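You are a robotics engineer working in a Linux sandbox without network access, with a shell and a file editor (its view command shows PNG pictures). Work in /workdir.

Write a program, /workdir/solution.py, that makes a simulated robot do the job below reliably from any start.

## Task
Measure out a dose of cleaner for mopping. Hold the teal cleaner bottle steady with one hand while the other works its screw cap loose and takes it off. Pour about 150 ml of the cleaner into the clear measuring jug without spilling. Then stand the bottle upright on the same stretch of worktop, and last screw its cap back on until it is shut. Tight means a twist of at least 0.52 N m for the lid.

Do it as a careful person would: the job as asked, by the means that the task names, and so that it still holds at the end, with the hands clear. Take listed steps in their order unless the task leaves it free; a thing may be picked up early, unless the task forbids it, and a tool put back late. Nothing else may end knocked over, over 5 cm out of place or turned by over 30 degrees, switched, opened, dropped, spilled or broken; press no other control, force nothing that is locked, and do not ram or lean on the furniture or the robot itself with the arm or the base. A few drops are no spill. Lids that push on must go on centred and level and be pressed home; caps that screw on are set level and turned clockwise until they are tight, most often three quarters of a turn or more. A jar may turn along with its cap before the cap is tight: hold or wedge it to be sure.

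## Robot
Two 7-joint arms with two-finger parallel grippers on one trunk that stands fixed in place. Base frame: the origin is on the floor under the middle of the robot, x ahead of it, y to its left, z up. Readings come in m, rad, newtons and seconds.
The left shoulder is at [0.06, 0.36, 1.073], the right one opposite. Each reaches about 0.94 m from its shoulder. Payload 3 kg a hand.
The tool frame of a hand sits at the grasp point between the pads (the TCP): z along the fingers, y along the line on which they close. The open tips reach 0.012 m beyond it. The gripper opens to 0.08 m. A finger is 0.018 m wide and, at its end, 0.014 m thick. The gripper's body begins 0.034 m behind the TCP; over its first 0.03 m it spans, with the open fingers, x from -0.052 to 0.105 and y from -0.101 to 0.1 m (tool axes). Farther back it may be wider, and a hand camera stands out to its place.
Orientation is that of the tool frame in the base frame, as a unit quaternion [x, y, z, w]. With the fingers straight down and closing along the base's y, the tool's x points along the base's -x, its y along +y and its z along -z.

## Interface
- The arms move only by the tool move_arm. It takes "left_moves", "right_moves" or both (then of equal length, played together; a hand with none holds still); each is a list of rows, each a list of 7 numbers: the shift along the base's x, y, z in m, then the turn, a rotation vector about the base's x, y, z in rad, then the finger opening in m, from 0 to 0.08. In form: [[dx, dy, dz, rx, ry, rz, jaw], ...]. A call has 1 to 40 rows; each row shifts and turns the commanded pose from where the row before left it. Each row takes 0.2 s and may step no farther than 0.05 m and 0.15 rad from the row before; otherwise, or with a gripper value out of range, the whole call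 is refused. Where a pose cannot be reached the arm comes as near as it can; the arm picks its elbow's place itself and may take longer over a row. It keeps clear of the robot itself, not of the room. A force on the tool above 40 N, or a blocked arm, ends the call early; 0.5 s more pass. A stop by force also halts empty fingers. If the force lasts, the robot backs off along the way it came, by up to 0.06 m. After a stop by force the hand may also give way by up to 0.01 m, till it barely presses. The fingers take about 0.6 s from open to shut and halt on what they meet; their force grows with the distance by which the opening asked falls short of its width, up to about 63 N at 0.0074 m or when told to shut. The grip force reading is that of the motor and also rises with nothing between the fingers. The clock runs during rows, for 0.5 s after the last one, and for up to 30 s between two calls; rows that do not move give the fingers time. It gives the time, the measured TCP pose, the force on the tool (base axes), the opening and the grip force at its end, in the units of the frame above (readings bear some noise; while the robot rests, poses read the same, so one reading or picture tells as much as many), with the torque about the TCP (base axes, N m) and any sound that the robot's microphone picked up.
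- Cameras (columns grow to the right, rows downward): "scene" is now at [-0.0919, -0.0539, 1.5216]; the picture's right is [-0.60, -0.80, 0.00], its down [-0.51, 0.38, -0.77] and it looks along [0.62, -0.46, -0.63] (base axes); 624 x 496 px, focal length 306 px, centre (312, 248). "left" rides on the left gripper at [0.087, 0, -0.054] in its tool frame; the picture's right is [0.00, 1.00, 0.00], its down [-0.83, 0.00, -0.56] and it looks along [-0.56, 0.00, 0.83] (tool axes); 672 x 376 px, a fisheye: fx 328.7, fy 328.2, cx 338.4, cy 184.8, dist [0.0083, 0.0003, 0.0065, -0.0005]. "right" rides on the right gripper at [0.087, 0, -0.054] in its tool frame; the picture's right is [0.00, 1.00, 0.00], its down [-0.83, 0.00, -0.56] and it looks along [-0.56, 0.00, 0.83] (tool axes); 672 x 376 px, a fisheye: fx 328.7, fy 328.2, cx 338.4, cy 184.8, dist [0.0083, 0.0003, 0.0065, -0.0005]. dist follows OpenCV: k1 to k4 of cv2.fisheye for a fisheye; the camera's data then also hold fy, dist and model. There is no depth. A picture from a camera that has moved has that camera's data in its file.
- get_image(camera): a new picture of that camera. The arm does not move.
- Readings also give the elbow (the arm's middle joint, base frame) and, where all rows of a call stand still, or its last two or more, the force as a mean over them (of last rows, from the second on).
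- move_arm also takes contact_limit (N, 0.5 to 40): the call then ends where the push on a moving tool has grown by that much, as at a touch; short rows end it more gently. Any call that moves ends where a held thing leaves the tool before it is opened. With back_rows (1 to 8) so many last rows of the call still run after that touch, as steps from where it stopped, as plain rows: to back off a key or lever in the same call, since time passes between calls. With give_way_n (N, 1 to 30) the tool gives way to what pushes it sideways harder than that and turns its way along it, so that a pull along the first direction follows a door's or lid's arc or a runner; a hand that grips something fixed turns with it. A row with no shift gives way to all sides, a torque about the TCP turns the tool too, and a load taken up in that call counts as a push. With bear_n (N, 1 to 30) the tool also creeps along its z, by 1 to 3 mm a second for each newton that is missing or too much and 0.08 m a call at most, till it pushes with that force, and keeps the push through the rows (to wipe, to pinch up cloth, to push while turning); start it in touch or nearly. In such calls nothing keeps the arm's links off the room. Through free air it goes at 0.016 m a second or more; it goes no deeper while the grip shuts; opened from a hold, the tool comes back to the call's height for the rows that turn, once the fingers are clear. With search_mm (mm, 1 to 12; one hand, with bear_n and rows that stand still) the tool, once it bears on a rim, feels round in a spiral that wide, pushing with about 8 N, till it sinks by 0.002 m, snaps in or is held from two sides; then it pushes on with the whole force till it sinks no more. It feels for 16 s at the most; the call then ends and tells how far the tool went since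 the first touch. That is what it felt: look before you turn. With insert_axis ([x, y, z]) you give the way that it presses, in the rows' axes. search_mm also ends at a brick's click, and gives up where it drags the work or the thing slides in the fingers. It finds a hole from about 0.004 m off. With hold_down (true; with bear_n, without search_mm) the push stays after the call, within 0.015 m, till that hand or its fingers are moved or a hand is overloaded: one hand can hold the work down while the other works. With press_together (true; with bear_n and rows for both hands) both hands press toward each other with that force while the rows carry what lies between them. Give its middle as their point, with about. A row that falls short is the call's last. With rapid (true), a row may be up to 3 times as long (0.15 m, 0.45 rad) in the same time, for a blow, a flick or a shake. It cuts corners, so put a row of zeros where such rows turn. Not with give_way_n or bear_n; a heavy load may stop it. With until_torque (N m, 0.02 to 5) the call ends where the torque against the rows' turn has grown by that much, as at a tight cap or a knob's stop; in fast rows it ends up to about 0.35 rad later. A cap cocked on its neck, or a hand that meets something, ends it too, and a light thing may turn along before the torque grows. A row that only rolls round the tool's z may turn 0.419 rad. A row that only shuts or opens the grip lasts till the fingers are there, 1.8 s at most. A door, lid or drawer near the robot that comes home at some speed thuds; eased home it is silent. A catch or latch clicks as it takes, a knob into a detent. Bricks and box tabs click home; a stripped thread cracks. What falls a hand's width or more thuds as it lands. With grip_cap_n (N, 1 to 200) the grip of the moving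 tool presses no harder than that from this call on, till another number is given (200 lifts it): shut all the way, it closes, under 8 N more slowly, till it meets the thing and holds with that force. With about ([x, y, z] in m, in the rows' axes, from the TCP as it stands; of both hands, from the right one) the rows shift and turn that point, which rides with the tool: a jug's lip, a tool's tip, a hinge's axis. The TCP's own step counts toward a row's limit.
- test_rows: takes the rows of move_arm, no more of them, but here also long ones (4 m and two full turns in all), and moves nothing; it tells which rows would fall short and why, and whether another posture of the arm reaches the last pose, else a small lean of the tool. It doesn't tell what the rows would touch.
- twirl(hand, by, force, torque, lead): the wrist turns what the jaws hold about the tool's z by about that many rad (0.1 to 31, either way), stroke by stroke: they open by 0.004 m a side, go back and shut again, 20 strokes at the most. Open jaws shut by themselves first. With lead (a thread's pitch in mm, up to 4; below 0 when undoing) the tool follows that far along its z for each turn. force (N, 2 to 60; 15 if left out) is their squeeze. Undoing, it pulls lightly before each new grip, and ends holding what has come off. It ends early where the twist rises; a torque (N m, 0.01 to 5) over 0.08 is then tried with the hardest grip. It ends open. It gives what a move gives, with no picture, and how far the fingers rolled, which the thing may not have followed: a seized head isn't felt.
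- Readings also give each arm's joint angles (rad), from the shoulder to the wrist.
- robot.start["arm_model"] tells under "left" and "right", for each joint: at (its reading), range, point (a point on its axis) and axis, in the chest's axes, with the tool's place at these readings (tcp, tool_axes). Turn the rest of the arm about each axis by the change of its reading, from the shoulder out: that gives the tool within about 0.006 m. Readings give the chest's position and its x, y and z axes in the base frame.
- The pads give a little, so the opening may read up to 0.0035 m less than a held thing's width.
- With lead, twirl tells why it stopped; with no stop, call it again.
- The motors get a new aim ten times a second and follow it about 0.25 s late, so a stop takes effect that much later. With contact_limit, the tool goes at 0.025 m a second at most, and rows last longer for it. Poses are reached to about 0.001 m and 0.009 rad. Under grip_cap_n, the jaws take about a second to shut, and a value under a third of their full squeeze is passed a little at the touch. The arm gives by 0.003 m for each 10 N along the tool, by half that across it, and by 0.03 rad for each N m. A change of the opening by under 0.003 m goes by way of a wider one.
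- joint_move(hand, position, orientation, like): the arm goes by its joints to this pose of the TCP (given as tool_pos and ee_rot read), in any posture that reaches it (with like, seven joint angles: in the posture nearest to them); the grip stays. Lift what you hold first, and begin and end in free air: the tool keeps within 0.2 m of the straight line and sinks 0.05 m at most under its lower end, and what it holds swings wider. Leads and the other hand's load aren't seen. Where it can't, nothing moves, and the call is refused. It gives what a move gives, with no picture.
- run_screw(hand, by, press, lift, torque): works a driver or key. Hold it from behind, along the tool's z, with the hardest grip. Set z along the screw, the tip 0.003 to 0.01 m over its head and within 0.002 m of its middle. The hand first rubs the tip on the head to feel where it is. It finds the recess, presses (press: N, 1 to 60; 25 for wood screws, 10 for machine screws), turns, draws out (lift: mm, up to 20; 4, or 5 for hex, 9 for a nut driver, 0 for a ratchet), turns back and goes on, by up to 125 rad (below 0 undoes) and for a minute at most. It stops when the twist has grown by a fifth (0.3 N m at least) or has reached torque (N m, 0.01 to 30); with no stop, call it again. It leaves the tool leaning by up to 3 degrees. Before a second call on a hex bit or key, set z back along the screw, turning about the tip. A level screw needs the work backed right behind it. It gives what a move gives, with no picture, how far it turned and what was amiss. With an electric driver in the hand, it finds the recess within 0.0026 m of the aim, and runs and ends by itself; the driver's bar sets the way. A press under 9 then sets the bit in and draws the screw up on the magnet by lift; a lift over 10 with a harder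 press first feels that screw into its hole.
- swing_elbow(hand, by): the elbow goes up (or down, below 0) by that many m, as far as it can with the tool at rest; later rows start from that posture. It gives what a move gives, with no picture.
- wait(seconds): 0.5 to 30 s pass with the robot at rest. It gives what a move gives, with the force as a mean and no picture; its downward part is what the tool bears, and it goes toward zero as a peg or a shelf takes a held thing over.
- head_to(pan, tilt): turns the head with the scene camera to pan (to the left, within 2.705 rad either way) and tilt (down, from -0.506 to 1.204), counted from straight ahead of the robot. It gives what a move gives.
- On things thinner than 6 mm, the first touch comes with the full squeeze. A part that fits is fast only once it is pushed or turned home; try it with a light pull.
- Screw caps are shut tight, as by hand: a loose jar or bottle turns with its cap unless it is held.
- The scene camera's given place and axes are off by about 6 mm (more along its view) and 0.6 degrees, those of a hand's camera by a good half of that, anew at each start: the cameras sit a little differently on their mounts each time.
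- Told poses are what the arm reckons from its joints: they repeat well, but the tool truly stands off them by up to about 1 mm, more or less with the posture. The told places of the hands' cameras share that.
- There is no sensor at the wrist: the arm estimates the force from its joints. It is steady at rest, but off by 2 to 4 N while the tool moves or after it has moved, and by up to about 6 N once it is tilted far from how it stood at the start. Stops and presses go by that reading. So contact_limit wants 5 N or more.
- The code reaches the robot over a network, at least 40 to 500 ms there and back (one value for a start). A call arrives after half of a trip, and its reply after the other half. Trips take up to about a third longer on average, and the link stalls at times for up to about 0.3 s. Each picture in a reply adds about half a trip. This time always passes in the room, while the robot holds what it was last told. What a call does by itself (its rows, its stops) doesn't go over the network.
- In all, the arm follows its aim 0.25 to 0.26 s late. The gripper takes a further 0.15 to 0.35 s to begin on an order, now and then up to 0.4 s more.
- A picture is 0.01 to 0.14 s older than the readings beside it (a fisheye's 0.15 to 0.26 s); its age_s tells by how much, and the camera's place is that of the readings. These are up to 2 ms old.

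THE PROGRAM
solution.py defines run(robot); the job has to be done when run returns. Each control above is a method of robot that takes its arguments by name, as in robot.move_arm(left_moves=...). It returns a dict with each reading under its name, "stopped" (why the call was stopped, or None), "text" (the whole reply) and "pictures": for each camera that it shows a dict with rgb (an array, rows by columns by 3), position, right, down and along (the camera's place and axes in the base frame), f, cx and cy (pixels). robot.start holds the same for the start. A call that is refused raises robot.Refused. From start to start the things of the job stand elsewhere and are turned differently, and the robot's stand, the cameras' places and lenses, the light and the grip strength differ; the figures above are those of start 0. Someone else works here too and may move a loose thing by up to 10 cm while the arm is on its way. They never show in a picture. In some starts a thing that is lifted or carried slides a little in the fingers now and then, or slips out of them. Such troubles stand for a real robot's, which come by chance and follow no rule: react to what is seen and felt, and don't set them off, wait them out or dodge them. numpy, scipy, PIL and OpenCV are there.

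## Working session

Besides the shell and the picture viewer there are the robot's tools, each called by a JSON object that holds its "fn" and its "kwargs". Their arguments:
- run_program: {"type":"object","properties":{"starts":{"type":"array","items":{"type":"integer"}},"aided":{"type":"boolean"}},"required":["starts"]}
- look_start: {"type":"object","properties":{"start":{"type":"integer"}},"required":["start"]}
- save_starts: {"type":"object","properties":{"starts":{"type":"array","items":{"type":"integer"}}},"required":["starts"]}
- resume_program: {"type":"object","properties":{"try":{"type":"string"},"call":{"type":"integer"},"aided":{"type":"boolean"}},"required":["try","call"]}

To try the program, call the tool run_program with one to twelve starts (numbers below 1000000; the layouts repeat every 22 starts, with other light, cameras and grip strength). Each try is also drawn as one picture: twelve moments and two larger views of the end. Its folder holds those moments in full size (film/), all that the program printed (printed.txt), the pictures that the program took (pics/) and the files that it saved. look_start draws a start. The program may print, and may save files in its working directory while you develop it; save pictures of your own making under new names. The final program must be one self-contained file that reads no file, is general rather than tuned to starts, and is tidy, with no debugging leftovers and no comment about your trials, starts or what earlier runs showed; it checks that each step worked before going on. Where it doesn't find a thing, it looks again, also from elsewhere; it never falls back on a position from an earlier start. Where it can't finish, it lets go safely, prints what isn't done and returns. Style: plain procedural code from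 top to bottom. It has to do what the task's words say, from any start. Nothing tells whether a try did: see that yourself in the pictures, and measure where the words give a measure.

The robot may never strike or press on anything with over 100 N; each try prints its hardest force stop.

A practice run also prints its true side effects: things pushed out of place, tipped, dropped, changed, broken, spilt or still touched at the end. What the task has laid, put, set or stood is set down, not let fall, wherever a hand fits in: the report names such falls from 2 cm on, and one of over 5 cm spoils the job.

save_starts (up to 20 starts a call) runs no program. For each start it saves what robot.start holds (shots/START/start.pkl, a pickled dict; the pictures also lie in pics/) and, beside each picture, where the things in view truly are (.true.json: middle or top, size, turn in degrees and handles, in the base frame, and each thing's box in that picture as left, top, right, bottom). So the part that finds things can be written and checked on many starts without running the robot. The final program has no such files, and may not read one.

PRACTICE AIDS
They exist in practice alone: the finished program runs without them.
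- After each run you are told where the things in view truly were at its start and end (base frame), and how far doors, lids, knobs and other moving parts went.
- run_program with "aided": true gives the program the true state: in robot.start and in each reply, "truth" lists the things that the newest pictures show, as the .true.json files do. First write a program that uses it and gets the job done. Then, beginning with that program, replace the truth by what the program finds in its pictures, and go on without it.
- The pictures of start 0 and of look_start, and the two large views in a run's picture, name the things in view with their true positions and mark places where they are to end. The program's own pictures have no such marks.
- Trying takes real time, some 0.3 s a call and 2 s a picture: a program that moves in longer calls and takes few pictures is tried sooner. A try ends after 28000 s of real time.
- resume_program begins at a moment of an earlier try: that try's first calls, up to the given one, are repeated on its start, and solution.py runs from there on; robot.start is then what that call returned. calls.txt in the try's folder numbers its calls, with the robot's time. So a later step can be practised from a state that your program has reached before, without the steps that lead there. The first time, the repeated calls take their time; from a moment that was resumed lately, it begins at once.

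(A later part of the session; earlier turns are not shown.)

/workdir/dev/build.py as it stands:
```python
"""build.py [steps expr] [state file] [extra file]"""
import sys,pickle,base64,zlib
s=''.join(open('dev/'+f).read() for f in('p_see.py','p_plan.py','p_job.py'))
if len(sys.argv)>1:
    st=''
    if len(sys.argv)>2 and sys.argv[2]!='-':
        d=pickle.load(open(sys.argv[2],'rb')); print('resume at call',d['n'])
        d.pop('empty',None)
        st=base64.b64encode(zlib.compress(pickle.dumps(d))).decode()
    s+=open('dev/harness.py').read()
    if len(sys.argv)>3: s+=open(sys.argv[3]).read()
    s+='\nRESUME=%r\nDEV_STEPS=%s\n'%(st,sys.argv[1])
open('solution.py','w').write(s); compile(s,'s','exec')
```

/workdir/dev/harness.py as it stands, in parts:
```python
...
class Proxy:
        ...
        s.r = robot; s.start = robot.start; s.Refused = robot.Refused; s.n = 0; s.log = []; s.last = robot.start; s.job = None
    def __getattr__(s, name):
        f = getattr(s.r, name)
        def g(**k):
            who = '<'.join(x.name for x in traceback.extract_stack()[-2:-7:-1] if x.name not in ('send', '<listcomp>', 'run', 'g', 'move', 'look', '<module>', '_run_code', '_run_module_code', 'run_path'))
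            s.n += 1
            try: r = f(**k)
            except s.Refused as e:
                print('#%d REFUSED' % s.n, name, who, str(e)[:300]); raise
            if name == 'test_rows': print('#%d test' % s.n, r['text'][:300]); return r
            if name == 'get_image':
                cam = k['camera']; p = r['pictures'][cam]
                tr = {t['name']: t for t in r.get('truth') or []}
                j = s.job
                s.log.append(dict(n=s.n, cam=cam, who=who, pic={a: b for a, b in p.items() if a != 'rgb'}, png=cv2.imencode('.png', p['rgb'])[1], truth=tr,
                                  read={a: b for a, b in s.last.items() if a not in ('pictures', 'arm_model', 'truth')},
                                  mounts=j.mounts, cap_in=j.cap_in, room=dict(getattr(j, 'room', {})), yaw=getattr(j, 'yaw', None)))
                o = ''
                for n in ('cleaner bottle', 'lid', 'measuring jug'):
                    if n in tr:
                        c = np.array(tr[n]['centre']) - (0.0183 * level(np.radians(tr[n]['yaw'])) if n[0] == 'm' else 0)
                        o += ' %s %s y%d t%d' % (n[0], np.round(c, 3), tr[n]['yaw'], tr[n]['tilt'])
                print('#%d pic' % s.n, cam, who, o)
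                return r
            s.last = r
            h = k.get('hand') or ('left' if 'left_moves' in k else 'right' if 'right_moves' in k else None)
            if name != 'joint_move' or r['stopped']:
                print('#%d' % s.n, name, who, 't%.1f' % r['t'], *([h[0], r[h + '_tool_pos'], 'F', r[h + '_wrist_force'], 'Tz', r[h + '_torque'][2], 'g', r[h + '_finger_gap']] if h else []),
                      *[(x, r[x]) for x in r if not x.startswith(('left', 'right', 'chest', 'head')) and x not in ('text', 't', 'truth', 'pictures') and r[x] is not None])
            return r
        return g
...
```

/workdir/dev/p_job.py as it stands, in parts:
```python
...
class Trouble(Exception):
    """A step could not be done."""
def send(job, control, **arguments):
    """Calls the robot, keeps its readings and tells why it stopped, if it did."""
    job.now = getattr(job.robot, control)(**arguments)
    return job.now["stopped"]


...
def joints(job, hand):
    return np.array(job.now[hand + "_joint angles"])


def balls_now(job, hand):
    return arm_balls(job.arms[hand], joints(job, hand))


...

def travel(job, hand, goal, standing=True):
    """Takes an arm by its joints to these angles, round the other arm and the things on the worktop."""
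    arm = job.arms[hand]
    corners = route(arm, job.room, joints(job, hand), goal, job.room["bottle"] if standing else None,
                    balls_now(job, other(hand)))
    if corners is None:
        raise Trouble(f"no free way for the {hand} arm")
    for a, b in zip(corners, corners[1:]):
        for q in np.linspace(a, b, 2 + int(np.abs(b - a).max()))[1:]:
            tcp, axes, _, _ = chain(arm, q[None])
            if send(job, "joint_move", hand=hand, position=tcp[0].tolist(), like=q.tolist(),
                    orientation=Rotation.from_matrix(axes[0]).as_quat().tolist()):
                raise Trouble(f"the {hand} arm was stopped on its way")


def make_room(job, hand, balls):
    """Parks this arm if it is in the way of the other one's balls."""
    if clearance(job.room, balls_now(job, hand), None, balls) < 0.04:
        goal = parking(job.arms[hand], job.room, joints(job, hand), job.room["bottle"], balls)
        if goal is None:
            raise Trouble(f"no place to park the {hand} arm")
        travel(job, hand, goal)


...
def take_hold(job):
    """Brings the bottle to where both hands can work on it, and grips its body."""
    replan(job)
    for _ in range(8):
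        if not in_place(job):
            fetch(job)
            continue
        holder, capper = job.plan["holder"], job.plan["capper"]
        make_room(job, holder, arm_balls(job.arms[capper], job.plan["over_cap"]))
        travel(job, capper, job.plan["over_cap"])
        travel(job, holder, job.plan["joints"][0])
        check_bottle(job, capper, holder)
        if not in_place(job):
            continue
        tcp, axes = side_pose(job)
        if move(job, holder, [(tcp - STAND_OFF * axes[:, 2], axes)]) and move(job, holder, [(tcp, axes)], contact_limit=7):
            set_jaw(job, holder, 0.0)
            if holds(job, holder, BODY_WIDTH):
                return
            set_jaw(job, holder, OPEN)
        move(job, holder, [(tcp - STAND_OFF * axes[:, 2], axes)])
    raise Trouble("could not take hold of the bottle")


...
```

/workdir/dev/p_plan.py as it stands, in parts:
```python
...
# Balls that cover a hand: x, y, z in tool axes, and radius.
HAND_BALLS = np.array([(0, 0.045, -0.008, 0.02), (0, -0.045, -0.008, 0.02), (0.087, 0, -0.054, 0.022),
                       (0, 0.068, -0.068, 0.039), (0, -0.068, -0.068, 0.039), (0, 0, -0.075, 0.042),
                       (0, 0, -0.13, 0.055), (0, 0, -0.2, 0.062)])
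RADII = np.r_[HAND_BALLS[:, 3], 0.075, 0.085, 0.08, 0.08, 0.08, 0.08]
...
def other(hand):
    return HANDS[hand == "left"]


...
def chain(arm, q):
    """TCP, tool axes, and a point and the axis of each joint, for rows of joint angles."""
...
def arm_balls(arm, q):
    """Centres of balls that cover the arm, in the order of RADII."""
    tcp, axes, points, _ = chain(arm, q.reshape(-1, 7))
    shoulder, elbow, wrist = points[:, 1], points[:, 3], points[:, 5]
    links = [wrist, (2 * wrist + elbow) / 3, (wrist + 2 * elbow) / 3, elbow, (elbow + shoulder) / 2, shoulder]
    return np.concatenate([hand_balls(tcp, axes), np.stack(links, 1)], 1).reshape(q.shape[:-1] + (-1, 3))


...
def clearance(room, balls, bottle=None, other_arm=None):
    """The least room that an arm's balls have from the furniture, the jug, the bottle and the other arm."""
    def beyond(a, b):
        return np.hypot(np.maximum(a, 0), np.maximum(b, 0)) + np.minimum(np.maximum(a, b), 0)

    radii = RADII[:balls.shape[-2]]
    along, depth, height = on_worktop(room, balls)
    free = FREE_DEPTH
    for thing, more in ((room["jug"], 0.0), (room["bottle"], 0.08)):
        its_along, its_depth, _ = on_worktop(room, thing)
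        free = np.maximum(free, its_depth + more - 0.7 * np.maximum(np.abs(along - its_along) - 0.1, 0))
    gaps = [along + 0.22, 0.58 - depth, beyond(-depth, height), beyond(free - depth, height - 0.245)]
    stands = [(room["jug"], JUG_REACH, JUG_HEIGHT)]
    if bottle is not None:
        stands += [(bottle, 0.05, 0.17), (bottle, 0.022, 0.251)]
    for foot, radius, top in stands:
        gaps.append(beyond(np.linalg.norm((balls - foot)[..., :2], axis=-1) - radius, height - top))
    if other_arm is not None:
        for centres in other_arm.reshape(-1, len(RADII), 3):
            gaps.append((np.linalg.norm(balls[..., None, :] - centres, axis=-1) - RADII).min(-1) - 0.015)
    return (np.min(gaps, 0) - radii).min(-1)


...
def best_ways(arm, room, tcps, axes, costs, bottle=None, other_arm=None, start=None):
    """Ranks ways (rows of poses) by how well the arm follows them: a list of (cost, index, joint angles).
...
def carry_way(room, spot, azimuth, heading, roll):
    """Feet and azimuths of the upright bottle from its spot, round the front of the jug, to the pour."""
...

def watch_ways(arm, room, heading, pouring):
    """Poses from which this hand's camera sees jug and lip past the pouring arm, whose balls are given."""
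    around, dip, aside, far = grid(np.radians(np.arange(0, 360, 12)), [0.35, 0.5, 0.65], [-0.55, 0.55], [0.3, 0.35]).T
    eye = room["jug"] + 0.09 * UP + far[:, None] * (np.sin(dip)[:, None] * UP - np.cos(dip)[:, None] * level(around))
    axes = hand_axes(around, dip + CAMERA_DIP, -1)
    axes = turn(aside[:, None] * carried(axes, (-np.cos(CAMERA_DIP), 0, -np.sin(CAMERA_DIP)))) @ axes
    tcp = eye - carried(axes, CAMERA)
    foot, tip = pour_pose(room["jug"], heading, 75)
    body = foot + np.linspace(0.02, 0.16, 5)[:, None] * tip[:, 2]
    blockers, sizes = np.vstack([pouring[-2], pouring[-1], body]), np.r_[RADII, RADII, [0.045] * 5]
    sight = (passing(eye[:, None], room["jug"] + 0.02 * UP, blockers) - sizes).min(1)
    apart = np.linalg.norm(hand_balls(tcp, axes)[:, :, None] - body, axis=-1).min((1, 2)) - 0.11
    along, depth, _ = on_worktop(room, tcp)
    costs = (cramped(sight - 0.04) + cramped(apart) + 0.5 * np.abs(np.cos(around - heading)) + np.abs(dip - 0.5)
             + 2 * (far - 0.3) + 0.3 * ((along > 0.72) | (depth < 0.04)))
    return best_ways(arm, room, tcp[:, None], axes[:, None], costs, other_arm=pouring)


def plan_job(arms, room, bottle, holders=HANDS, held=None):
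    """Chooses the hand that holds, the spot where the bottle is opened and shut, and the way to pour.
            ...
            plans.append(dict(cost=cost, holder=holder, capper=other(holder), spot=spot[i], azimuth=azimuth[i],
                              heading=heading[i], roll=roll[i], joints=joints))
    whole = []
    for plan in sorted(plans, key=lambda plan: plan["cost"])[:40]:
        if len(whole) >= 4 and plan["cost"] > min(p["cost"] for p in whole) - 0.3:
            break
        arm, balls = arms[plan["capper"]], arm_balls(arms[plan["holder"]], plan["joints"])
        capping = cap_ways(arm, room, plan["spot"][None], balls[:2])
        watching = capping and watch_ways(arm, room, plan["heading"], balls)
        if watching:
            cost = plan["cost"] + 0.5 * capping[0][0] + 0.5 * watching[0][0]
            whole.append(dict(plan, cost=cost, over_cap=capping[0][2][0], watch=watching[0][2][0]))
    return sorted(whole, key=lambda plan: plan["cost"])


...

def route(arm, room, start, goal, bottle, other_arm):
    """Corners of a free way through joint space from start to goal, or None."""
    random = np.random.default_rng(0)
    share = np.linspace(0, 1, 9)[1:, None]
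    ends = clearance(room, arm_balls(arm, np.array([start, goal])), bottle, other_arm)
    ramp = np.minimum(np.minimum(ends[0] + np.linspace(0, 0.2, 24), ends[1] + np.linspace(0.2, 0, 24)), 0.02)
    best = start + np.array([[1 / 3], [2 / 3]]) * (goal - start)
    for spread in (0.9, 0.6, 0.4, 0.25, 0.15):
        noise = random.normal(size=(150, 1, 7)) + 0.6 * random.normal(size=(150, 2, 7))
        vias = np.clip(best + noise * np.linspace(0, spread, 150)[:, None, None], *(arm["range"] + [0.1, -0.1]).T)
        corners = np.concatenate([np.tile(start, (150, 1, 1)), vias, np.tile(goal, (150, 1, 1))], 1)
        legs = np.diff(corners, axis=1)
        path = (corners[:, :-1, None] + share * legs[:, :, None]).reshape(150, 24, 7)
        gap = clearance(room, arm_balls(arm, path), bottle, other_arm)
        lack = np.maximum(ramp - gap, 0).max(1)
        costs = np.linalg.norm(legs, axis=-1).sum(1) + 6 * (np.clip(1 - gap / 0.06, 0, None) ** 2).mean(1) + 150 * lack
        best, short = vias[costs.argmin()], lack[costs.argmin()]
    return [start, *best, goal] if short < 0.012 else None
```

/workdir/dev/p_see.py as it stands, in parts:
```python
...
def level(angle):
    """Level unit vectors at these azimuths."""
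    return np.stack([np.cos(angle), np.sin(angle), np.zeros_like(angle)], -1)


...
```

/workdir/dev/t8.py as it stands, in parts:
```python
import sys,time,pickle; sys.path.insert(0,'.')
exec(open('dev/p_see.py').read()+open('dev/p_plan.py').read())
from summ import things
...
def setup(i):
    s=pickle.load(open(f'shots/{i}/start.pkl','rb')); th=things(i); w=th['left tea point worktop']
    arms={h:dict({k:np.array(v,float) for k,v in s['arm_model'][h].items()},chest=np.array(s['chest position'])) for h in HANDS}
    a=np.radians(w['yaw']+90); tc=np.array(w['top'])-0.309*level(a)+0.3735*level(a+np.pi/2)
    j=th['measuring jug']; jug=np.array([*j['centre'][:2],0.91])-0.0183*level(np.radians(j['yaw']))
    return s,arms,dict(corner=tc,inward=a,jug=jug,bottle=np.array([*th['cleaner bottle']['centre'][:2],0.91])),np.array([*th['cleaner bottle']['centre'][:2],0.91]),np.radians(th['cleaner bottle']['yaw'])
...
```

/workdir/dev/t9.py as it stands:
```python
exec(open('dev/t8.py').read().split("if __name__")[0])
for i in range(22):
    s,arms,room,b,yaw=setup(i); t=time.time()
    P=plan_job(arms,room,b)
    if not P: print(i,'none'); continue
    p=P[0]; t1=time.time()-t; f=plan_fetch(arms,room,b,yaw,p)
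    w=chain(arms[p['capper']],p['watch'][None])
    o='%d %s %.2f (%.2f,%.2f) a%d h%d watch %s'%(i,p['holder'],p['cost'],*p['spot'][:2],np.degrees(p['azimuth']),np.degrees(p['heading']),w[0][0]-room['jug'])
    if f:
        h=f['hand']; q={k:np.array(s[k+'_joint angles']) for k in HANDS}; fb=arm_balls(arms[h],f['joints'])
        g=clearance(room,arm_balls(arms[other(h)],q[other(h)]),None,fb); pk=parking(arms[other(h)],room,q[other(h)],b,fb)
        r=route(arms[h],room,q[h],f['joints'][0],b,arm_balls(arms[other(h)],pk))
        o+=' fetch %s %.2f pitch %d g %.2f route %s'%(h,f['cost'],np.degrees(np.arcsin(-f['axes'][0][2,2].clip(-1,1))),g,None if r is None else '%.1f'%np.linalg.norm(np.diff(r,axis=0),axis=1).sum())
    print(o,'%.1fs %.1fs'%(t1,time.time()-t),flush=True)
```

View /workdir/m0.png

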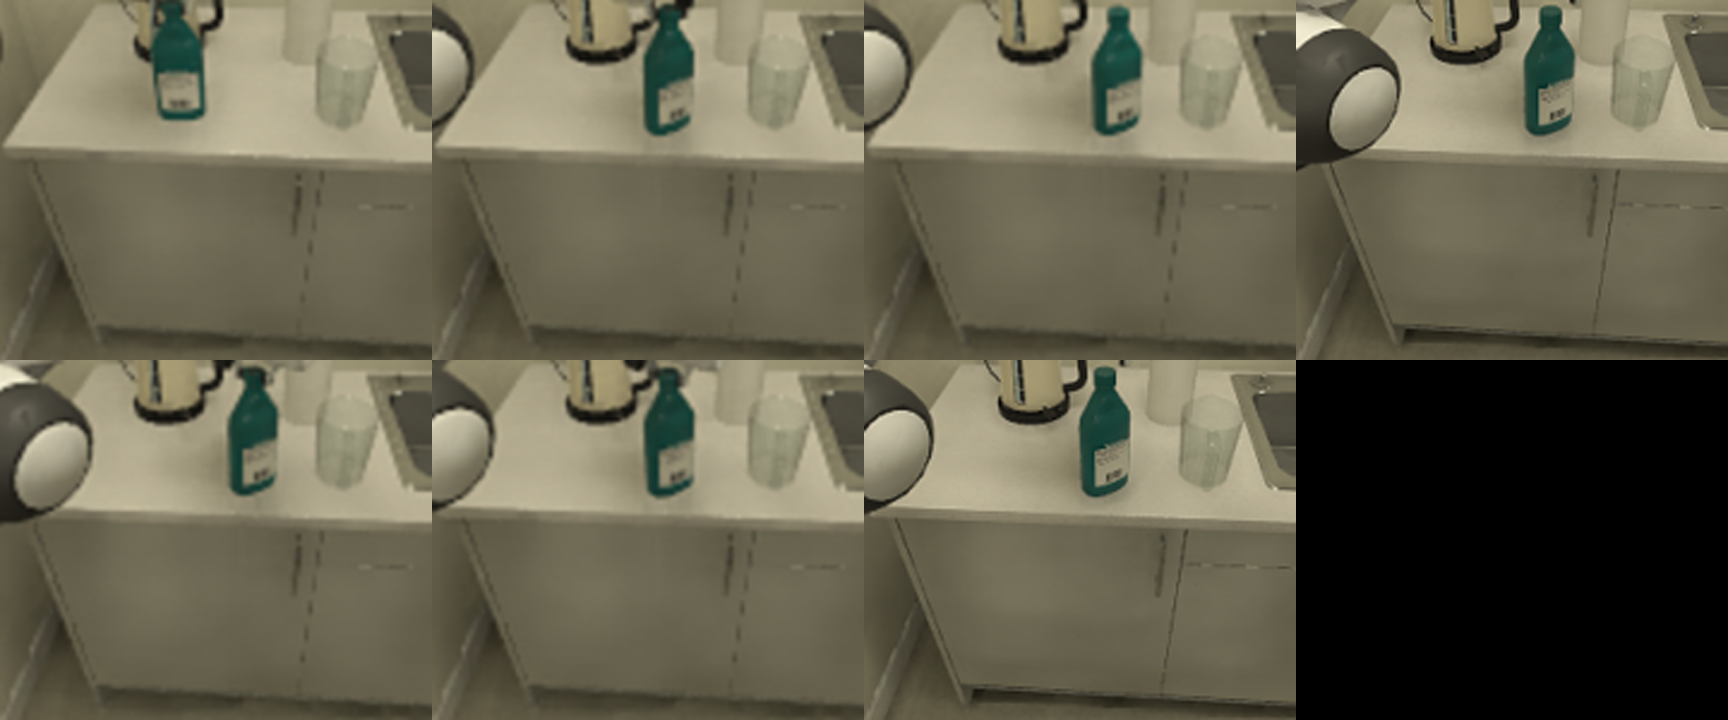

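```bash
cd /workdir && python3 - <<'E'
s=open('dev/p_plan.py').read()
s=s[:s.index("def route(")]+'''def route(arm, room, start, goal, bottle, other_arm, seed=0):
    """Corners of a free way through joint space from start to goal, or None."""
    def gaps(q):
        balls = arm_balls(arm, q)
        hand = balls[..., :len(HAND_BALLS), :]
        own = np.minimum(np.linalg.norm((hand - balls[..., -1:, :])[..., :2], axis=-1) - 0.17, hand[..., 0] - 0.1)
        return np.minimum(clearance(room, balls, bottle, other_arm), np.minimum(own, hand[..., 2] - room["corner"][2]).min(-1))

    random = np.random.default_rng(seed)
    share = np.linspace(0, 1, 9)[1:, None]
    ends = gaps(np.array([start, goal]))
    ramp = np.minimum(np.minimum(ends[0] + np.linspace(0, 0.2, 24), ends[1] + np.linspace(0.2, 0, 24)), 0.025)
    best = start + np.array([[1 / 3], [2 / 3]]) * (goal - start)
    if not seed and (gaps(np.linspace(start, goal, 25)[1:]) > ramp - 0.003).all():
        return [start, goal]
    for count, spread in [(700, 0.6)] + [(150, spread) for spread in (0.4, 0.3, 0.25, 0.2, 0.15, 0.15, 0.1, 0.1)]:
        noise = 0.7 * random.normal(size=(count, 1, 7)) + 0.7 * random.normal(size=(count, 2, 7))
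        vias = np.clip(best + noise * np.linspace(0, spread, count)[:, None, None], *(arm["range"] + [0.1, -0.1]).T)
        corners = np.concatenate([np.tile(start, (count, 1, 1)), vias, np.tile(goal, (count, 1, 1))], 1)
        legs = np.diff(corners, axis=1)
        gap = gaps((corners[:, :-1, None] + share * legs[:, :, None]).reshape(count, 24, 7))
        lack = np.maximum(ramp - gap, 0).max(1)
        costs = np.linalg.norm(legs, axis=-1).sum(1) + 4 * (np.clip(1 - gap / 0.06, 0, None) ** 2).mean(1)
        costs += lack * 15 / spread
        best, short = vias[costs.argmin()], lack[costs.argmin()]
    return [start, *best, goal] if short < 0.012 else None
'''
open('dev/p_plan.py','w').write(s)
s=open('dev/p_job.py').read()
old=s[s.index("def travel("):s.index("def make_room")]
new='''def travel(job, hand, goal):
    """Takes an arm by its joints to these angles, round the other arm and the things on the worktop."""
    arm = job.arms[hand]
    for seed in range(6):
        corners = route(arm, job.room, joints(job, hand), goal, job.room["bottle"], balls_now(job, other(hand)), seed)
        if corners is None:
            continue
        stops = np.vstack([np.linspace(a, b, 2 + int(np.abs(b - a).max() * (1.25 + seed)))[1:]
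                           for a, b in zip(corners, corners[1:])])
        try:
            for q, tcp, axes in zip(stops, *chain(arm, stops)[:2]):
                if send(job, "joint_move", hand=hand, position=tcp.tolist(), like=q.tolist(),
                        orientation=Rotation.from_matrix(axes).as_quat().tolist()):
                    raise Trouble(f"the {hand} arm was stopped on its way")
            return
        except job.robot.Refused:
            continue
    raise Trouble(f"there is no free way for the {hand} arm")


'''
s=s.replace(old,new)
s=s.replace('''        make_room(job, holder, arm_balls(job.arms[capper], job.plan["over_cap"]))
        travel(job, capper, job.plan["over_cap"])
''','''        make_room(job, holder, arm_balls(job.arms[capper], job.plan["over_cap"]))
        travel(job, capper, job.plan["over_cap"])
''')
open('dev/p_job.py','w').write(s)
s=open('dev/harness.py').read()
old=s[s.index("                o = ''\n"):s.index("                print('#%d pic'")]
s=s.replace(old,"                o = s.news(r)\n")
s=s.replace("and r[x] is not None])","and r[x] is not None], s.news(r))").replace("(x, r[x]) for x in r","(x, str(r[x])[:90]) for x in r")
s=s.replace("if name != 'joint_move' or r['stopped']:","if name == 'joint_move' and not r['stopped']:\n                o = s.news(r); d = np.abs(np.array(r[h + '_joint angles']) - k['like']).max()\n                if o or d > 0.15: print('#%d jm' % s.n, h, who, 'posture off %.2f' % d, o)\n            else:")
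s=s.replace("    def __getattr__(s, name):","""    seen = {}
    def news(s, r):
        tr = {t['name']: t for t in r.get('truth') or []}; o = ''
        for n in ('cleaner bottle', 'lid', 'measuring jug'):
            if n in tr:
                c = np.array(tr[n]['centre']) - (0.0183 * level(np.radians(tr[n]['yaw'])) if n[0] == 'm' else 0)
                x = ' |%s %s y%d t%d' % (n[0], np.round(c, 3), tr[n]['yaw'], tr[n]['tilt'])
                if s.seen.get(n) != x: o += x
                s.seen[n] = x
        return o
    def __getattr__(s, name):""")
open('dev/harness.py','w').write(s)
E
cat > dev/t10.py <<'E'
exec(open('dev/t8.py').read().split("if __name__")[0])
for i in range(22):
    s,arms,room,b,yaw=setup(i)
    for p in plan_job(arms,room,b)[:2]:
        H,C=p['holder'],p['capper']; room2=dict(room,bottle=p['spot']); o=''
        for arm,a,g,oth in [(arms[H],np.array(s[H+'_joint angles']),p['joints'][0],arm_balls(arms[C],p['over_cap'])),(arms[C],p['over_cap'],p['watch'],arm_balls(arms[H],p['joints'][1]))]:
            t=time.time()
            for seed in range(4):
                R=route(arm,room2,a,g,p['spot'],oth,seed)
                if R is not None: break
            if R is None: o+=' NONE'; continue
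            Q=np.vstack([np.linspace(x,y,20) for x,y in zip(R,R[1:])]); tcp=chain(arm,Q)[0]
            o+=' | seed %d n%d len %.1f/%.1f gap %.3f zmin %.2f xmin %.2f %.1fs'%(seed,len(R),np.linalg.norm(np.diff(R,axis=0),axis=1).sum(),np.linalg.norm(g-a),clearance(room2,arm_balls(arm,Q),p['spot'],oth).min(),tcp[:,2].min(),tcp[:,0].min(),time.time()-t)
        print(i,o,flush=True)
E
python3 dev/t10.py; python3 dev/build.py STEPS
```

```text
0  | seed 0 n4 len 3.0/2.6 gap 0.027 zmin 1.01 xmin 0.40 0.7s | seed 0 n2 len 1.6/1.6 gap 0.028 zmin 1.14 xmin 0.31 0.0s
0  | seed 0 n4 len 2.9/2.6 gap 0.038 zmin 1.01 xmin 0.40 0.5s | seed 0 n2 len 1.7/1.7 gap 0.028 zmin 1.14 xmin 0.31 0.0s
1  | seed 0 n4 len 3.3/2.8 gap 0.030 zmin 0.97 xmin 0.31 0.6s | seed 0 n2 len 1.2/1.2 gap 0.024 zmin 1.17 xmin 0.60 0.0s
1  | seed 0 n4 len 4.2/2.8 gap 0.022 zmin 1.01 xmin 0.31 0.5s | seed 0 n4 len 1.4/1.2 gap -0.018 zmin 1.14 xmin 0.61 0.5s
2  | seed 0 n4 len 3.6/2.9 gap 0.030 zmin 1.01 xmin 0.37 0.6s | seed 0 n4 len 0.9/0.8 gap -0.000 zmin 1.17 xmin 0.60 0.5s
2  | seed 0 n4 len 3.1/2.8 gap 0.036 zmin 0.96 xmin 0.37 0.5s | seed 0 n4 len 1.0/0.9 gap 0.008 zmin 1.17 xmin 0.61 0.5s
3  | seed 0 n4 len 3.3/2.8 gap 0.033 zmin 0.96 xmin 0.38 0.6s | seed 0 n4 len 1.7/1.6 gap 0.021 zmin 1.14 xmin 0.63 0.5s
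3  | seed 0 n4 len 3.1/2.9 gap 0.029 zmin 0.97 xmin 0.40 0.5s | seed 0 n2 len 1.7/1.7 gap 0.023 zmin 1.14 xmin 0.66 0.0s
4  | seed 0 n4 len 3.9/2.6 gap 0.036 zmin 0.96 xmin 0.39 0.6s | seed 0 n4 len 1.4/1.3 gap 0.005 zmin 1.17 xmin 0.66 0.5s
4  | seed 0 n4 len 3.1/2.6 gap 0.029 zmin 0.96 xmin 0.36 0.5s | seed 0 n4 len 1.0/0.8 gap 0.004 zmin 1.14 xmin 0.51 0.4s
5  | seed 0 n4 len 3.6/2.7 gap 0.039 zmin 0.97 xmin 0.36 0.6s | seed 0 n4 len 1.2/1.2 gap 0.030 zmin 1.20 xmin 0.61 0.5s
5  | seed 0 n4 len 3.1/2.8 gap 0.034 zmin 0.96 xmin 0.38 0.5s | seed 0 n4 len 1.1/1.0 gap 0.003 zmin 1.14 xmin 0.59 0.4s
6  | seed 0 n4 len 3.1/2.8 gap 0.033 zmin 0.96 xmin 0.42 0.6s | seed 0 n4 len 1.8/1.8 gap 0.031 zmin 1.14 xmin 0.66 0.5s
6  | seed 0 n4 len 3.0/2.6 gap 0.036 zmin 0.96 xmin 0.42 0.5s | seed 0 n4 len 1.1/1.0 gap -0.009 zmin 1.14 xmin 0.66 0.5s
7  | seed 0 n4 len 3.5/2.6 gap 0.027 zmin 0.97 xmin 0.31 0.6s | seed 0 n4 len 1.3/1.2 gap 0.022 zmin 1.20 xmin 0.58 0.5s
7  | seed 0 n4 len 3.2/2.6 gap 0.032 zmin 1.00 xmin 0.35 0.5s | seed 0 n2 len 1.3/1.3 gap 0.031 zmin 1.20 xmin 0.58 0.0s
8  | seed 0 n4 len 3.5/2.7 gap 0.036 zmin 0.99 xmin 0.35 0.6s | seed 0 n4 len 1.4/1.2 gap 0.011 zmin 1.14 xmin 0.61 0.5s
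8  | seed 0 n4 len 3.1/2.9 gap 0.037 zmin 0.97 xmin 0.44 0.5s | seed 0 n4 len 1.1/1.1 gap 0.031 zmin 1.17 xmin 0.65 0.5s
9  | seed 0 n4 len 3.6/2.7 gap 0.033 zmin 1.01 xmin 0.34 0.6s | seed 0 n4 len 1.3/1.3 gap 0.019 zmin 1.20 xmin 0.59 0.5s
9  | seed 0 n4 len 3.3/2.6 gap 0.030 zmin 0.96 xmin 0.26 0.5s | seed 0 n2 len 1.3/1.3 gap 0.031 zmin 1.20 xmin 0.58 0.0s
10  | seed 0 n4 len 3.7/2.8 gap 0.024 zmin 0.98 xmin 0.26 0.6s | seed 0 n4 len 1.5/1.4 gap 0.016 zmin 1.17 xmin 0.66 0.5s
10  | seed 0 n4 len 3.4/2.9 gap 0.028 zmin 0.96 xmin 0.36 0.5s | seed 0 n2 len 1.4/1.4 gap 0.023 zmin 1.20 xmin 0.65 0.0s
11  | seed 0 n4 len 3.1/2.8 gap 0.031 zmin 0.96 xmin 0.40 0.6s | seed 0 n4 len 1.0/0.9 gap 0.031 zmin 1.17 xmin 0.57 0.5s
11  | seed 0 n4 len 3.8/2.7 gap -0.012 zmin 0.97 xmin 0.32 0.5s | seed 0 n4 len 1.0/0.9 gap 0.006 zmin 1.17 xmin 0.56 0.5s
12  | seed 1 n4 len 3.6/2.5 gap 0.038 zmin 1.00 xmin 0.32 1.1s | seed 0 n4 len 1.3/1.3 gap 0.031 zmin 1.20 xmin 0.61 0.5s
12  | seed 0 n4 len 3.2/2.6 gap 0.032 zmin 0.98 xmin 0.38 0.5s | seed 0 n4 len 1.2/1.2 gap 0.031 zmin 1.20 xmin 0.66 0.5s
13  | seed 0 n4 len 3.7/2.7 gap 0.030 zmin 0.98 xmin 0.33 0.6s | seed 0 n4 len 1.1/1.0 gap 0.009 zmin 1.17 xmin 0.57 0.5s
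13  | seed 0 n4 len 3.3/2.8 gap 0.029 zmin 0.97 xmin 0.38 0.5s | seed 0 n2 len 1.6/1.6 gap 0.031 zmin 1.20 xmin 0.59 0.0s
14  | seed 0 n4 len 3.7/2.7 gap 0.039 zmin 1.00 xmin 0.36 0.6s | seed 0 n4 len 1.3/1.1 gap -0.021 zmin 1.14 xmin 0.53 0.5s
14  | seed 0 n4 len 3.5/2.8 gap 0.027 zmin 0.96 xmin 0.32 0.5s | seed 0 n4 len 1.3/1.2 gap -0.009 zmin 1.17 xmin 0.58 0.5s
15  | seed 0 n4 len 3.4/2.6 gap 0.032 zmin 0.98 xmin 0.25 0.6s | seed 0 n4 len 1.1/0.9 gap -0.006 zmin 1.14 xmin 0.61 0.5s
15  | seed 0 n4 len 3.4/2.8 gap 0.035 zmin 0.97 xmin 0.35 0.5s | seed 0 n4 len 1.2/0.9 gap -0.001 zmin 1.14 xmin 0.61 0.6s
16  | seed 0 n4 len 2.9/2.3 gap 0.035 zmin 0.97 xmin 0.35 0.6s | seed 0 n4 len 1.1/1.0 gap 0.031 zmin 1.17 xmin 0.61 0.5s
16  | seed 1 n4 len 3.7/2.5 gap 0.031 zmin 1.00 xmin 0.39 1.0s | seed 0 n4 len 1.1/1.0 gap 0.009 zmin 1.17 xmin 0.61 0.5s
17  | seed 0 n4 len 3.4/2.8 gap 0.035 zmin 1.00 xmin 0.42 0.6s | seed 0 n4 len 1.6/1.6 gap 0.031 zmin 1.17 xmin 0.66 0.5s
17  | seed 0 n4 len 3.5/2.6 gap 0.028 zmin 0.98 xmin 0.31 0.6s | seed 0 n4 len 1.6/1.6 gap 0.031 zmin 1.17 xmin 0.66 0.5s
18  | seed 0 n4 len 3.5/3.0 gap 0.034 zmin 1.01 xmin 0.34 0.6s | seed 0 n2 len 1.8/1.8 gap 0.024 zmin 1.14 xmin 0.61 0.0s
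18  | seed 0 n4 len 3.9/3.0 gap 0.034 zmin 0.97 xmin 0.24 0.5s | seed 0 n4 len 1.6/1.6 gap 0.029 zmin 1.14 xmin 0.59 0.5s
19  | seed 0 n4 len 3.2/2.6 gap 0.029 zmin 0.96 xmin 0.32 0.6s | seed 0 n4 len 1.1/0.9 gap 0.002 zmin 1.14 xmin 0.60 0.5s
19  | seed 0 n4 len 3.5/2.7 gap 0.039 zmin 0.99 xmin 0.37 0.5s | seed 0 n4 len 1.4/1.3 gap 0.011 zmin 1.20 xmin 0.59 0.5s
20  | seed 0 n4 len 3.3/2.6 gap 0.033 zmin 0.97 xmin 0.27 0.6s | seed 0 n4 len 1.7/1.5 gap -0.015 zmin 1.14 xmin 0.61 0.5s
20  | seed 0 n4 len 3.2/2.8 gap 0.033 zmin 0.97 xmin 0.41 0.5s | seed 0 n4 len 1.3/1.1 gap -0.005 zmin 1.17 xmin 0.61 0.5s
21  | seed 0 n4 len 3.7/2.8 gap 0.030 zmin 1.00 xmin 0.34 0.6s | seed 0 n4 len 1.3/1.2 gap -0.004 zmin 1.17 xmin 0.57 0.5s
21  | seed 0 n4 len 4.1/2.6 gap 0.029 zmin 1.01 xmin 0.28 0.5s | seed 0 n4 len 1.3/1.2 gap -0.009 zmin 1.14 xmin 0.61 0.6s
```

```bash
cd /workdir && python3 - <<'E'
s=open('dev/p_plan.py').read()
s=s.replace('''HAND_BALLS = np.array([(0, 0.045, -0.008, 0.02), (0, -0.045, -0.008, 0.02), (0.087, 0, -0.054, 0.022),
                       (0, 0.068, -0.068, 0.039), (0, -0.068, -0.068, 0.039), (0, 0, -0.075, 0.042),
                       (0, 0, -0.13, 0.055), (0, 0, -0.2, 0.062)])''','''HAND_BALLS = np.array([(0, 0.045, -0.008, 0.02), (0, -0.045, -0.008, 0.02), (0, 0, -0.004, 0.022),
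                       (0, 0.068, -0.068, 0.039), (0, -0.068, -0.068, 0.039), (0, 0, -0.075, 0.042),
                       (0.087, 0, -0.054, 0.022), (0, 0, -0.13, 0.055), (0, 0, -0.2, 0.062)])''')
s=s.replace('''    if bottle is not None:
        stands += [(bottle, 0.05, 0.17), (bottle, 0.022, 0.251)]
    for foot, radius, top in stands:
        gaps.append(beyond(np.linalg.norm((balls - foot)[..., :2], axis=-1) - radius, height - top))''','''    if bottle is not None:
        stands += [(foot, *size) for foot in np.atleast_2d(bottle) for size in ((0.05, 0.17), (0.022, 0.251))]
    for foot, radius, top in stands:
        gaps.append(beyond(np.linalg.norm((balls - foot)[..., :2], axis=-1) - radius, balls[..., 2] - foot[2] - top))''')
s=s.replace('''def watch_ways(arm, room, heading, pouring):
    """Poses from which this hand's camera sees jug and lip past the pouring arm, whose balls are given."""''','''def watch_ways(arm, room, plan, pouring):
    """Poses from which this hand's camera sees jug and lip past the pouring arm, whose balls are given."""
    heading = plan["heading"]
    feet = np.array([foot for foot, _ in carry_way(room, plan["spot"], plan["azimuth"], heading, plan["roll"])])''')
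s=s.replace("return best_ways(arm, room, tcp[:, None], axes[:, None], costs, other_arm=pouring)","return best_ways(arm, room, tcp[:, None], axes[:, None], costs, feet, pouring)")
s=s.replace('watch_ways(arm, room, plan["heading"], balls)','watch_ways(arm, room, plan, balls)')
s=s.replace("[-0.55, 0.55], [0.3, 0.35]).T","[-0.55, 0.55], [0.29, 0.33]).T")
open('dev/p_plan.py','w').write(s)
E
python3 dev/t10.py | cut -c1-150 | awk 'NR%2==1'; python3 dev/t9.py;  python3 dev/build.py STEPS
```

```text
0  | seed 0 n4 len 2.9/2.6 gap 0.025 zmin 0.98 xmin 0.39 0.7s | seed 0 n4 len 1.7/1.7 gap 0.019 zmin 1.14 xmin 0.32 0.5s
1  | seed 0 n4 len 3.0/2.7 gap 0.025 zmin 0.95 xmin 0.37 0.6s | seed 0 n4 len 1.0/0.9 gap 0.019 zmin 1.16 xmin 0.61 0.5s
2  | seed 0 n4 len 3.1/2.8 gap 0.025 zmin 0.96 xmin 0.37 0.5s | seed 0 n4 len 0.9/0.8 gap 0.019 zmin 1.18 xmin 0.61 0.6s
3  | seed 0 n4 len 3.1/2.9 gap 0.024 zmin 0.96 xmin 0.39 0.7s | seed 0 n4 len 1.8/1.7 gap 0.019 zmin 1.14 xmin 0.66 0.5s
4  | seed 0 n4 len 3.1/2.6 gap 0.025 zmin 0.96 xmin 0.36 0.6s | seed 0 n4 len 1.1/1.0 gap 0.019 zmin 1.16 xmin 0.66 0.5s
5  | seed 0 n4 len 3.1/2.6 gap 0.025 zmin 0.98 xmin 0.34 0.7s | seed 0 n4 len 1.3/1.2 gap 0.019 zmin 1.16 xmin 0.61 0.5s
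6  | seed 0 n4 len 3.1/2.8 gap 0.024 zmin 0.96 xmin 0.39 0.6s | seed 0 n4 len 0.8/0.7 gap 0.019 zmin 1.16 xmin 0.64 0.5s
7  | seed 0 n4 len 3.0/2.5 gap 0.025 zmin 0.96 xmin 0.36 0.7s | seed 0 n4 len 0.9/0.9 gap 0.019 zmin 1.16 xmin 0.61 0.7s
8  | seed 0 n4 len 3.1/2.9 gap 0.025 zmin 0.97 xmin 0.42 0.7s | seed 0 n4 len 1.0/0.9 gap 0.019 zmin 1.18 xmin 0.66 0.6s
9  | seed 0 n4 len 3.0/2.6 gap 0.025 zmin 0.97 xmin 0.33 0.7s | seed 0 n4 len 0.9/0.8 gap 0.019 zmin 1.18 xmin 0.61 0.5s
10  | seed 0 n4 len 3.3/3.0 gap 0.025 zmin 0.97 xmin 0.38 0.6s | seed 0 n4 len 1.6/1.6 gap 0.019 zmin 1.16 xmin 0.65 0.5s
11  | seed 0 n4 len 3.1/2.8 gap 0.025 zmin 0.96 xmin 0.40 0.6s | seed 0 n4 len 1.0/0.9 gap 0.019 zmin 1.16 xmin 0.58 0.5s
12  | seed 0 n4 len 3.2/2.3 gap 0.025 zmin 0.99 xmin 0.31 0.6s | seed 0 n4 len 1.0/0.9 gap 0.019 zmin 1.18 xmin 0.61 0.5s
13  | seed 0 n4 len 3.0/2.6 gap 0.025 zmin 0.97 xmin 0.32 0.6s | seed 0 n4 len 0.9/0.8 gap 0.019 zmin 1.18 xmin 0.61 0.5s
14  | seed 0 n4 len 3.0/2.7 gap 0.025 zmin 0.96 xmin 0.34 0.6s | seed 0 n4 len 0.9/0.8 gap 0.019 zmin 1.18 xmin 0.61 0.5s
15  | seed 1 n4 len 4.0/2.8 gap 0.025 zmin 1.01 xmin 0.32 1.1s | seed 0 n4 len 1.2/1.1 gap 0.019 zmin 1.18 xmin 0.61 0.5s
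16  | seed 0 n4 len 2.7/2.3 gap 0.025 zmin 0.97 xmin 0.36 0.6s | seed 0 n4 len 1.0/1.0 gap 0.019 zmin 1.18 xmin 0.61 0.6s
17  | seed 0 n4 len 3.4/2.8 gap 0.025 zmin 1.00 xmin 0.42 0.6s | seed 0 n4 len 1.6/1.6 gap 0.019 zmin 1.16 xmin 0.66 0.5s
18  | seed 0 n4 len 3.7/3.0 gap 0.025 zmin 1.01 xmin 0.34 0.6s | seed 0 n4 len 1.9/1.8 gap 0.019 zmin 1.14 xmin 0.61 0.5s
19  | seed 0 n4 len 3.1/2.8 gap 0.024 zmin 0.95 xmin 0.35 0.6s | seed 0 n4 len 0.8/0.7 gap 0.019 zmin 1.18 xmin 0.61 0.5s
20  | seed 0 n4 len 3.2/2.8 gap 0.025 zmin 0.97 xmin 0.41 0.6s | seed 0 n4 len 1.2/1.2 gap 0.019 zmin 1.18 xmin 0.61 0.5s
21  | seed 0 n4 len 3.3/2.9 gap 0.024 zmin 0.96 xmin 0.33 0.5s | seed 0 n4 len 1.0/0.9 gap 0.019 zmin 1.16 xmin 0.61 0.5s
0 left 1.03 (0.56,-0.31) a0 h-90 watch [-0.17 -0.02  0.23] fetch right 0.10 pitch 90 g 0.02 route 1.0 1.0s 1.4s
1 right 1.15 (0.61,0.22) a-29 h14 watch [0.03 0.15 0.25] fetch left 0.16 pitch 90 g 0.12 route 0.4 1.0s 1.4s
2 right 1.15 (0.61,0.22) a-29 h14 watch [0.03 0.18 0.27] fetch left 0.16 pitch 90 g 0.08 route 0.7 0.9s 1.3s
3 right 0.95 (0.66,0.21) a-30 h59 watch [-0.1   0.14  0.23] fetch left 0.06 pitch 90 g 0.17 route 0.4 1.2s 1.6s
4 right 1.06 (0.66,0.14) a-37 h29 watch [0.   0.15 0.25] fetch left 0.08 pitch 90 g 0.16 route 1.1 1.0s 1.3s
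5 right 1.05 (0.61,0.08) a-52 h14 watch [-0.07  0.19  0.25] fetch left 0.03 pitch 90 g 0.08 route 0.4 1.1s 1.6s
6 right 1.09 (0.66,0.21) a-30 h59 watch [-0.11  0.1   0.25] fetch left 0.07 pitch 90 g 0.12 route 0.7 0.9s 1.3s
7 right 1.15 (0.61,0.20) a-29 h14 watch [0.09 0.12 0.25] fetch left 0.05 pitch 90 g 0.17 route 0.5 1.5s 1.8s
8 right 1.05 (0.66,0.21) a-29 h14 watch [0.03 0.18 0.27] fetch left 0.10 pitch 90 g 0.15 route 0.5 1.2s 1.5s
9 right 1.15 (0.61,0.20) a-29 h14 watch [0.1  0.15 0.27] fetch left 0.04 pitch 90 g 0.12 route 0.5 1.8s 2.1s
10 right 1.14 (0.66,0.21) a-30 h59 watch [-0.09  0.12  0.25] fetch left 0.34 pitch 70 g 0.19 route 1.2 1.0s 1.2s
11 right 1.02 (0.66,0.21) a-29 h14 watch [-0.07  0.19  0.25] fetch left 0.06 pitch 90 g 0.10 route 1.0 1.2s 1.6s
12 right 1.09 (0.61,0.03) a-52 h14 watch [0.03 0.18 0.27] fetch right 0.37 pitch 70 g 0.01 route 1.1 1.6s 1.9s
13 right 1.14 (0.61,0.17) a-29 h14 watch [0.07 0.17 0.27] fetch left 0.06 pitch 90 g 0.11 route 0.6 2.1s 2.4s
14 right 1.04 (0.61,0.21) a-29 h14 watch [0.03 0.18 0.27] fetch left 0.07 pitch 90 g 0.14 route 0.7 1.3s 1.7s
15 right 1.08 (0.61,-0.04) a-75 h14 watch [0.03 0.18 0.27] fetch right 0.06 pitch 90 g 0.08 route 1.0 1.4s 1.9s
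16 left 1.08 (0.61,-0.01) a30 h-59 watch [-0.17 -0.06  0.27] fetch right 0.03 pitch 90 g 0.11 route 0.9 2.1s 2.5s
17 right 1.02 (0.66,0.12) a-45 h45 watch [-0.1   0.18  0.25] fetch left 0.01 pitch 90 g 0.14 route 0.9 1.5s 1.8s
18 right 0.98 (0.61,0.23) a-30 h59 watch [-0.1   0.14  0.23] fetch left 0.06 pitch 90 g 0.09 route 0.7 1.3s 1.7s
19 right 1.07 (0.61,0.23) a-29 h14 watch [0.03 0.18 0.27] fetch left 0.09 pitch 90 g 0.16 route 0.6 1.1s 1.4s
20 right 1.00 (0.61,0.18) a-37 h29 watch [-0.04  0.18  0.27] fetch left 0.14 pitch 90 g 0.09 route 0.6 1.4s 1.8s
21 right 1.08 (0.61,0.23) a-29 h14 watch [0.03 0.15 0.25] fetch left 0.07 pitch 90 g 0.14 route 1.0 1.0s 1.4s
```

{"fn": "run_program", "kwargs": {"starts": [4], "aided": true}}

```text
start 4: the program ran to its end; ended at 275 s after 97 calls; force stops 0; side effects: floor cleaner is still touched; picture: runs/013_start4/film.png
truly, at the start (base frame, m): cleaner bottle middle [0.698, 0.168, 1.034], turned 95.0 degrees; measuring jug middle [0.701, -0.156, 0.982], turned 175.0 degrees; left tea point worktop top [0.888, 0.122, 0.91], turned -90.0 degrees; lid middle [0.698, 0.168, 1.149], turned 95.0 degrees
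truly, at the end (base frame, m): cleaner bottle middle [0.659, 0.135, 1.034], turned 134.0 degrees; measuring jug middle [0.701, -0.156, 0.982], turned 175.0 degrees; left tea point worktop top [0.888, 0.122, 0.91], turned -90.0 degrees; lid middle [0.659, 0.135, 1.15], turned 170.0 degrees; kettle switch middle [0.871, 0.185, 0.948], turned to 0.0 degrees (shut 0.0, open 14.0); kettle lid middle [0.969, 0.237, 1.125], turned to -0.0 degrees (shut 0.0, open 82.0); kettle middle [0.968, 0.209, 1.024], turned -90.0 degrees; kettle base middle [0.968, 0.24, 0.921], turned -90.0 degrees; kitchen roll middle [0.949, -0.098, 1.025], turned 180.0 degrees
truly, parts that move: kettle lid turns from 0 (shut) to 82 (open) degrees: -0 at the start, -0 to -0 on the way, -0 at the end; kettle switch turns from 0 (shut) to 14 (open) degrees: 0 at the start, 0 to 0 on the way, 0 at the end
7] Tz 0.37 g 0.0592  |c [0.658 0.136 1.034] y138 t0 |l [ 0.724 -0.007  1.157] y-55 t29
#81 move_arm set_jaw<stand_bottle t207.5 r [0.6438, 0.1499, 1.0095] F [-4.0, 1.6, -4.7] Tz 0.17 g 0.08 
#82 wait stand_bottle t209.2 
#83 move_arm set_jaw<stand_bottle t210.9 r [0.6437, 0.1498, 1.0094] F [-5.3, 2.0, -3.5] Tz 0.22 g 0.0592  |c [0.658 0.137 1.034] y138 t0
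=== done stand_bottle at call 83
#84 jm left travel<bring_cap posture off 0.03  |l [ 0.664 -0.037  1.248] y-9 t25
#85 jm left travel<bring_cap posture off 0.05  |l [0.659 0.052 1.334] y40 t24
#86 jm left travel<bring_cap posture off 0.03  |l [0.658 0.135 1.202] y85 t1
#87 move_arm bring_cap t218.0 l [0.6589, 0.134, 1.2062] F [-0.1, 0.6, -1.3] Tz -0.01 g 0.038  |c [0.658 0.136 1.034] y138 t0 |l [0.659 0.136 1.203] y85 t0
#88 pic left bring_cap  |c [0.658 0.137 1.034] y138 t0
mouth [0.6567 0.1364] 0.93578404
#89 move_arm bring_cap t219.5 l [0.6573, 0.1353, 1.177] F [-0.2, 0.4, 0.0] Tz -0.07 g 0.038  |l [0.657 0.137 1.173] y84 t0
#90 move_arm bring_cap t221.7 l [0.6575, 0.135, 1.1645] F [-0.4, 0.3, 1.2] Tz -0.1 g 0.038  |l [0.658 0.137 1.161] y85 t1
#91 pic left bring_cap 
=== done bring_cap at call 91
#92 move_arm shift<shut t226.4 l [0.6575, 0.135, 1.1559] F [0.8, -0.7, -1.4] Tz -0.11 g 0.038 ('stopped', 'stopped in row 19 (left hand): the force on the tool changed by as much as was asked; the ') ('stopped in row 19 (left hand)', 'the force on the tool changed by as much as was asked; the commanded pose now lies on the ')  |l [0.658 0.137 1.153] y85 t0
#93 pic left shut 
#94 twirl shut t255.1 l [0.6566, 0.1354, 1.1536] F [0.8, 0.4, -1.1] Tz -0.25 g 0.0588 ('stopped', 'the twist at the wrist rose to the torque asked for') ('fingers rolled', '4.451') ('strokes', '4')  |c [0.659 0.135 1.035] y134 t1 |l [0.657 0.137 1.15 ] y170 t1
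 axes: [[1.0, 0.0, 0.0], [0.0, 1.0, 0.0], [0.0, 0.0, 1.0]]
head pan, tilt: [0.058, 0.681]
fingers rolled: 4.451
strokes: 4
stopped: the twist at the wrist rose to the torque asked for
#95 pic left shut 
#96 twirl shut t275.0 l [0.6546, 0.1335, 1.1548] F [1.8, 0.9, -1.2] Tz -0.13 g 0.0596 ('stopped', 'the twist at the wrist rose to the torque asked for') ('fingers rolled', '1.798') ('strokes', '3')  |c [0.659 0.135 1.034] y134 t0 |l [0.659 0.135 1.15 ] y170 t0
 axes: [[1.0, 0.0, 0.0], [0.0, 1.0, 0.0], [0.0, 0.0, 1.0]]
head pan, tilt: [0.058, 0.681]
fingers rolled: 1.798
strokes: 3
stopped: the twist at the wrist rose to the torque asked for
#97 pic left shut 
=== done shut at call 97
```

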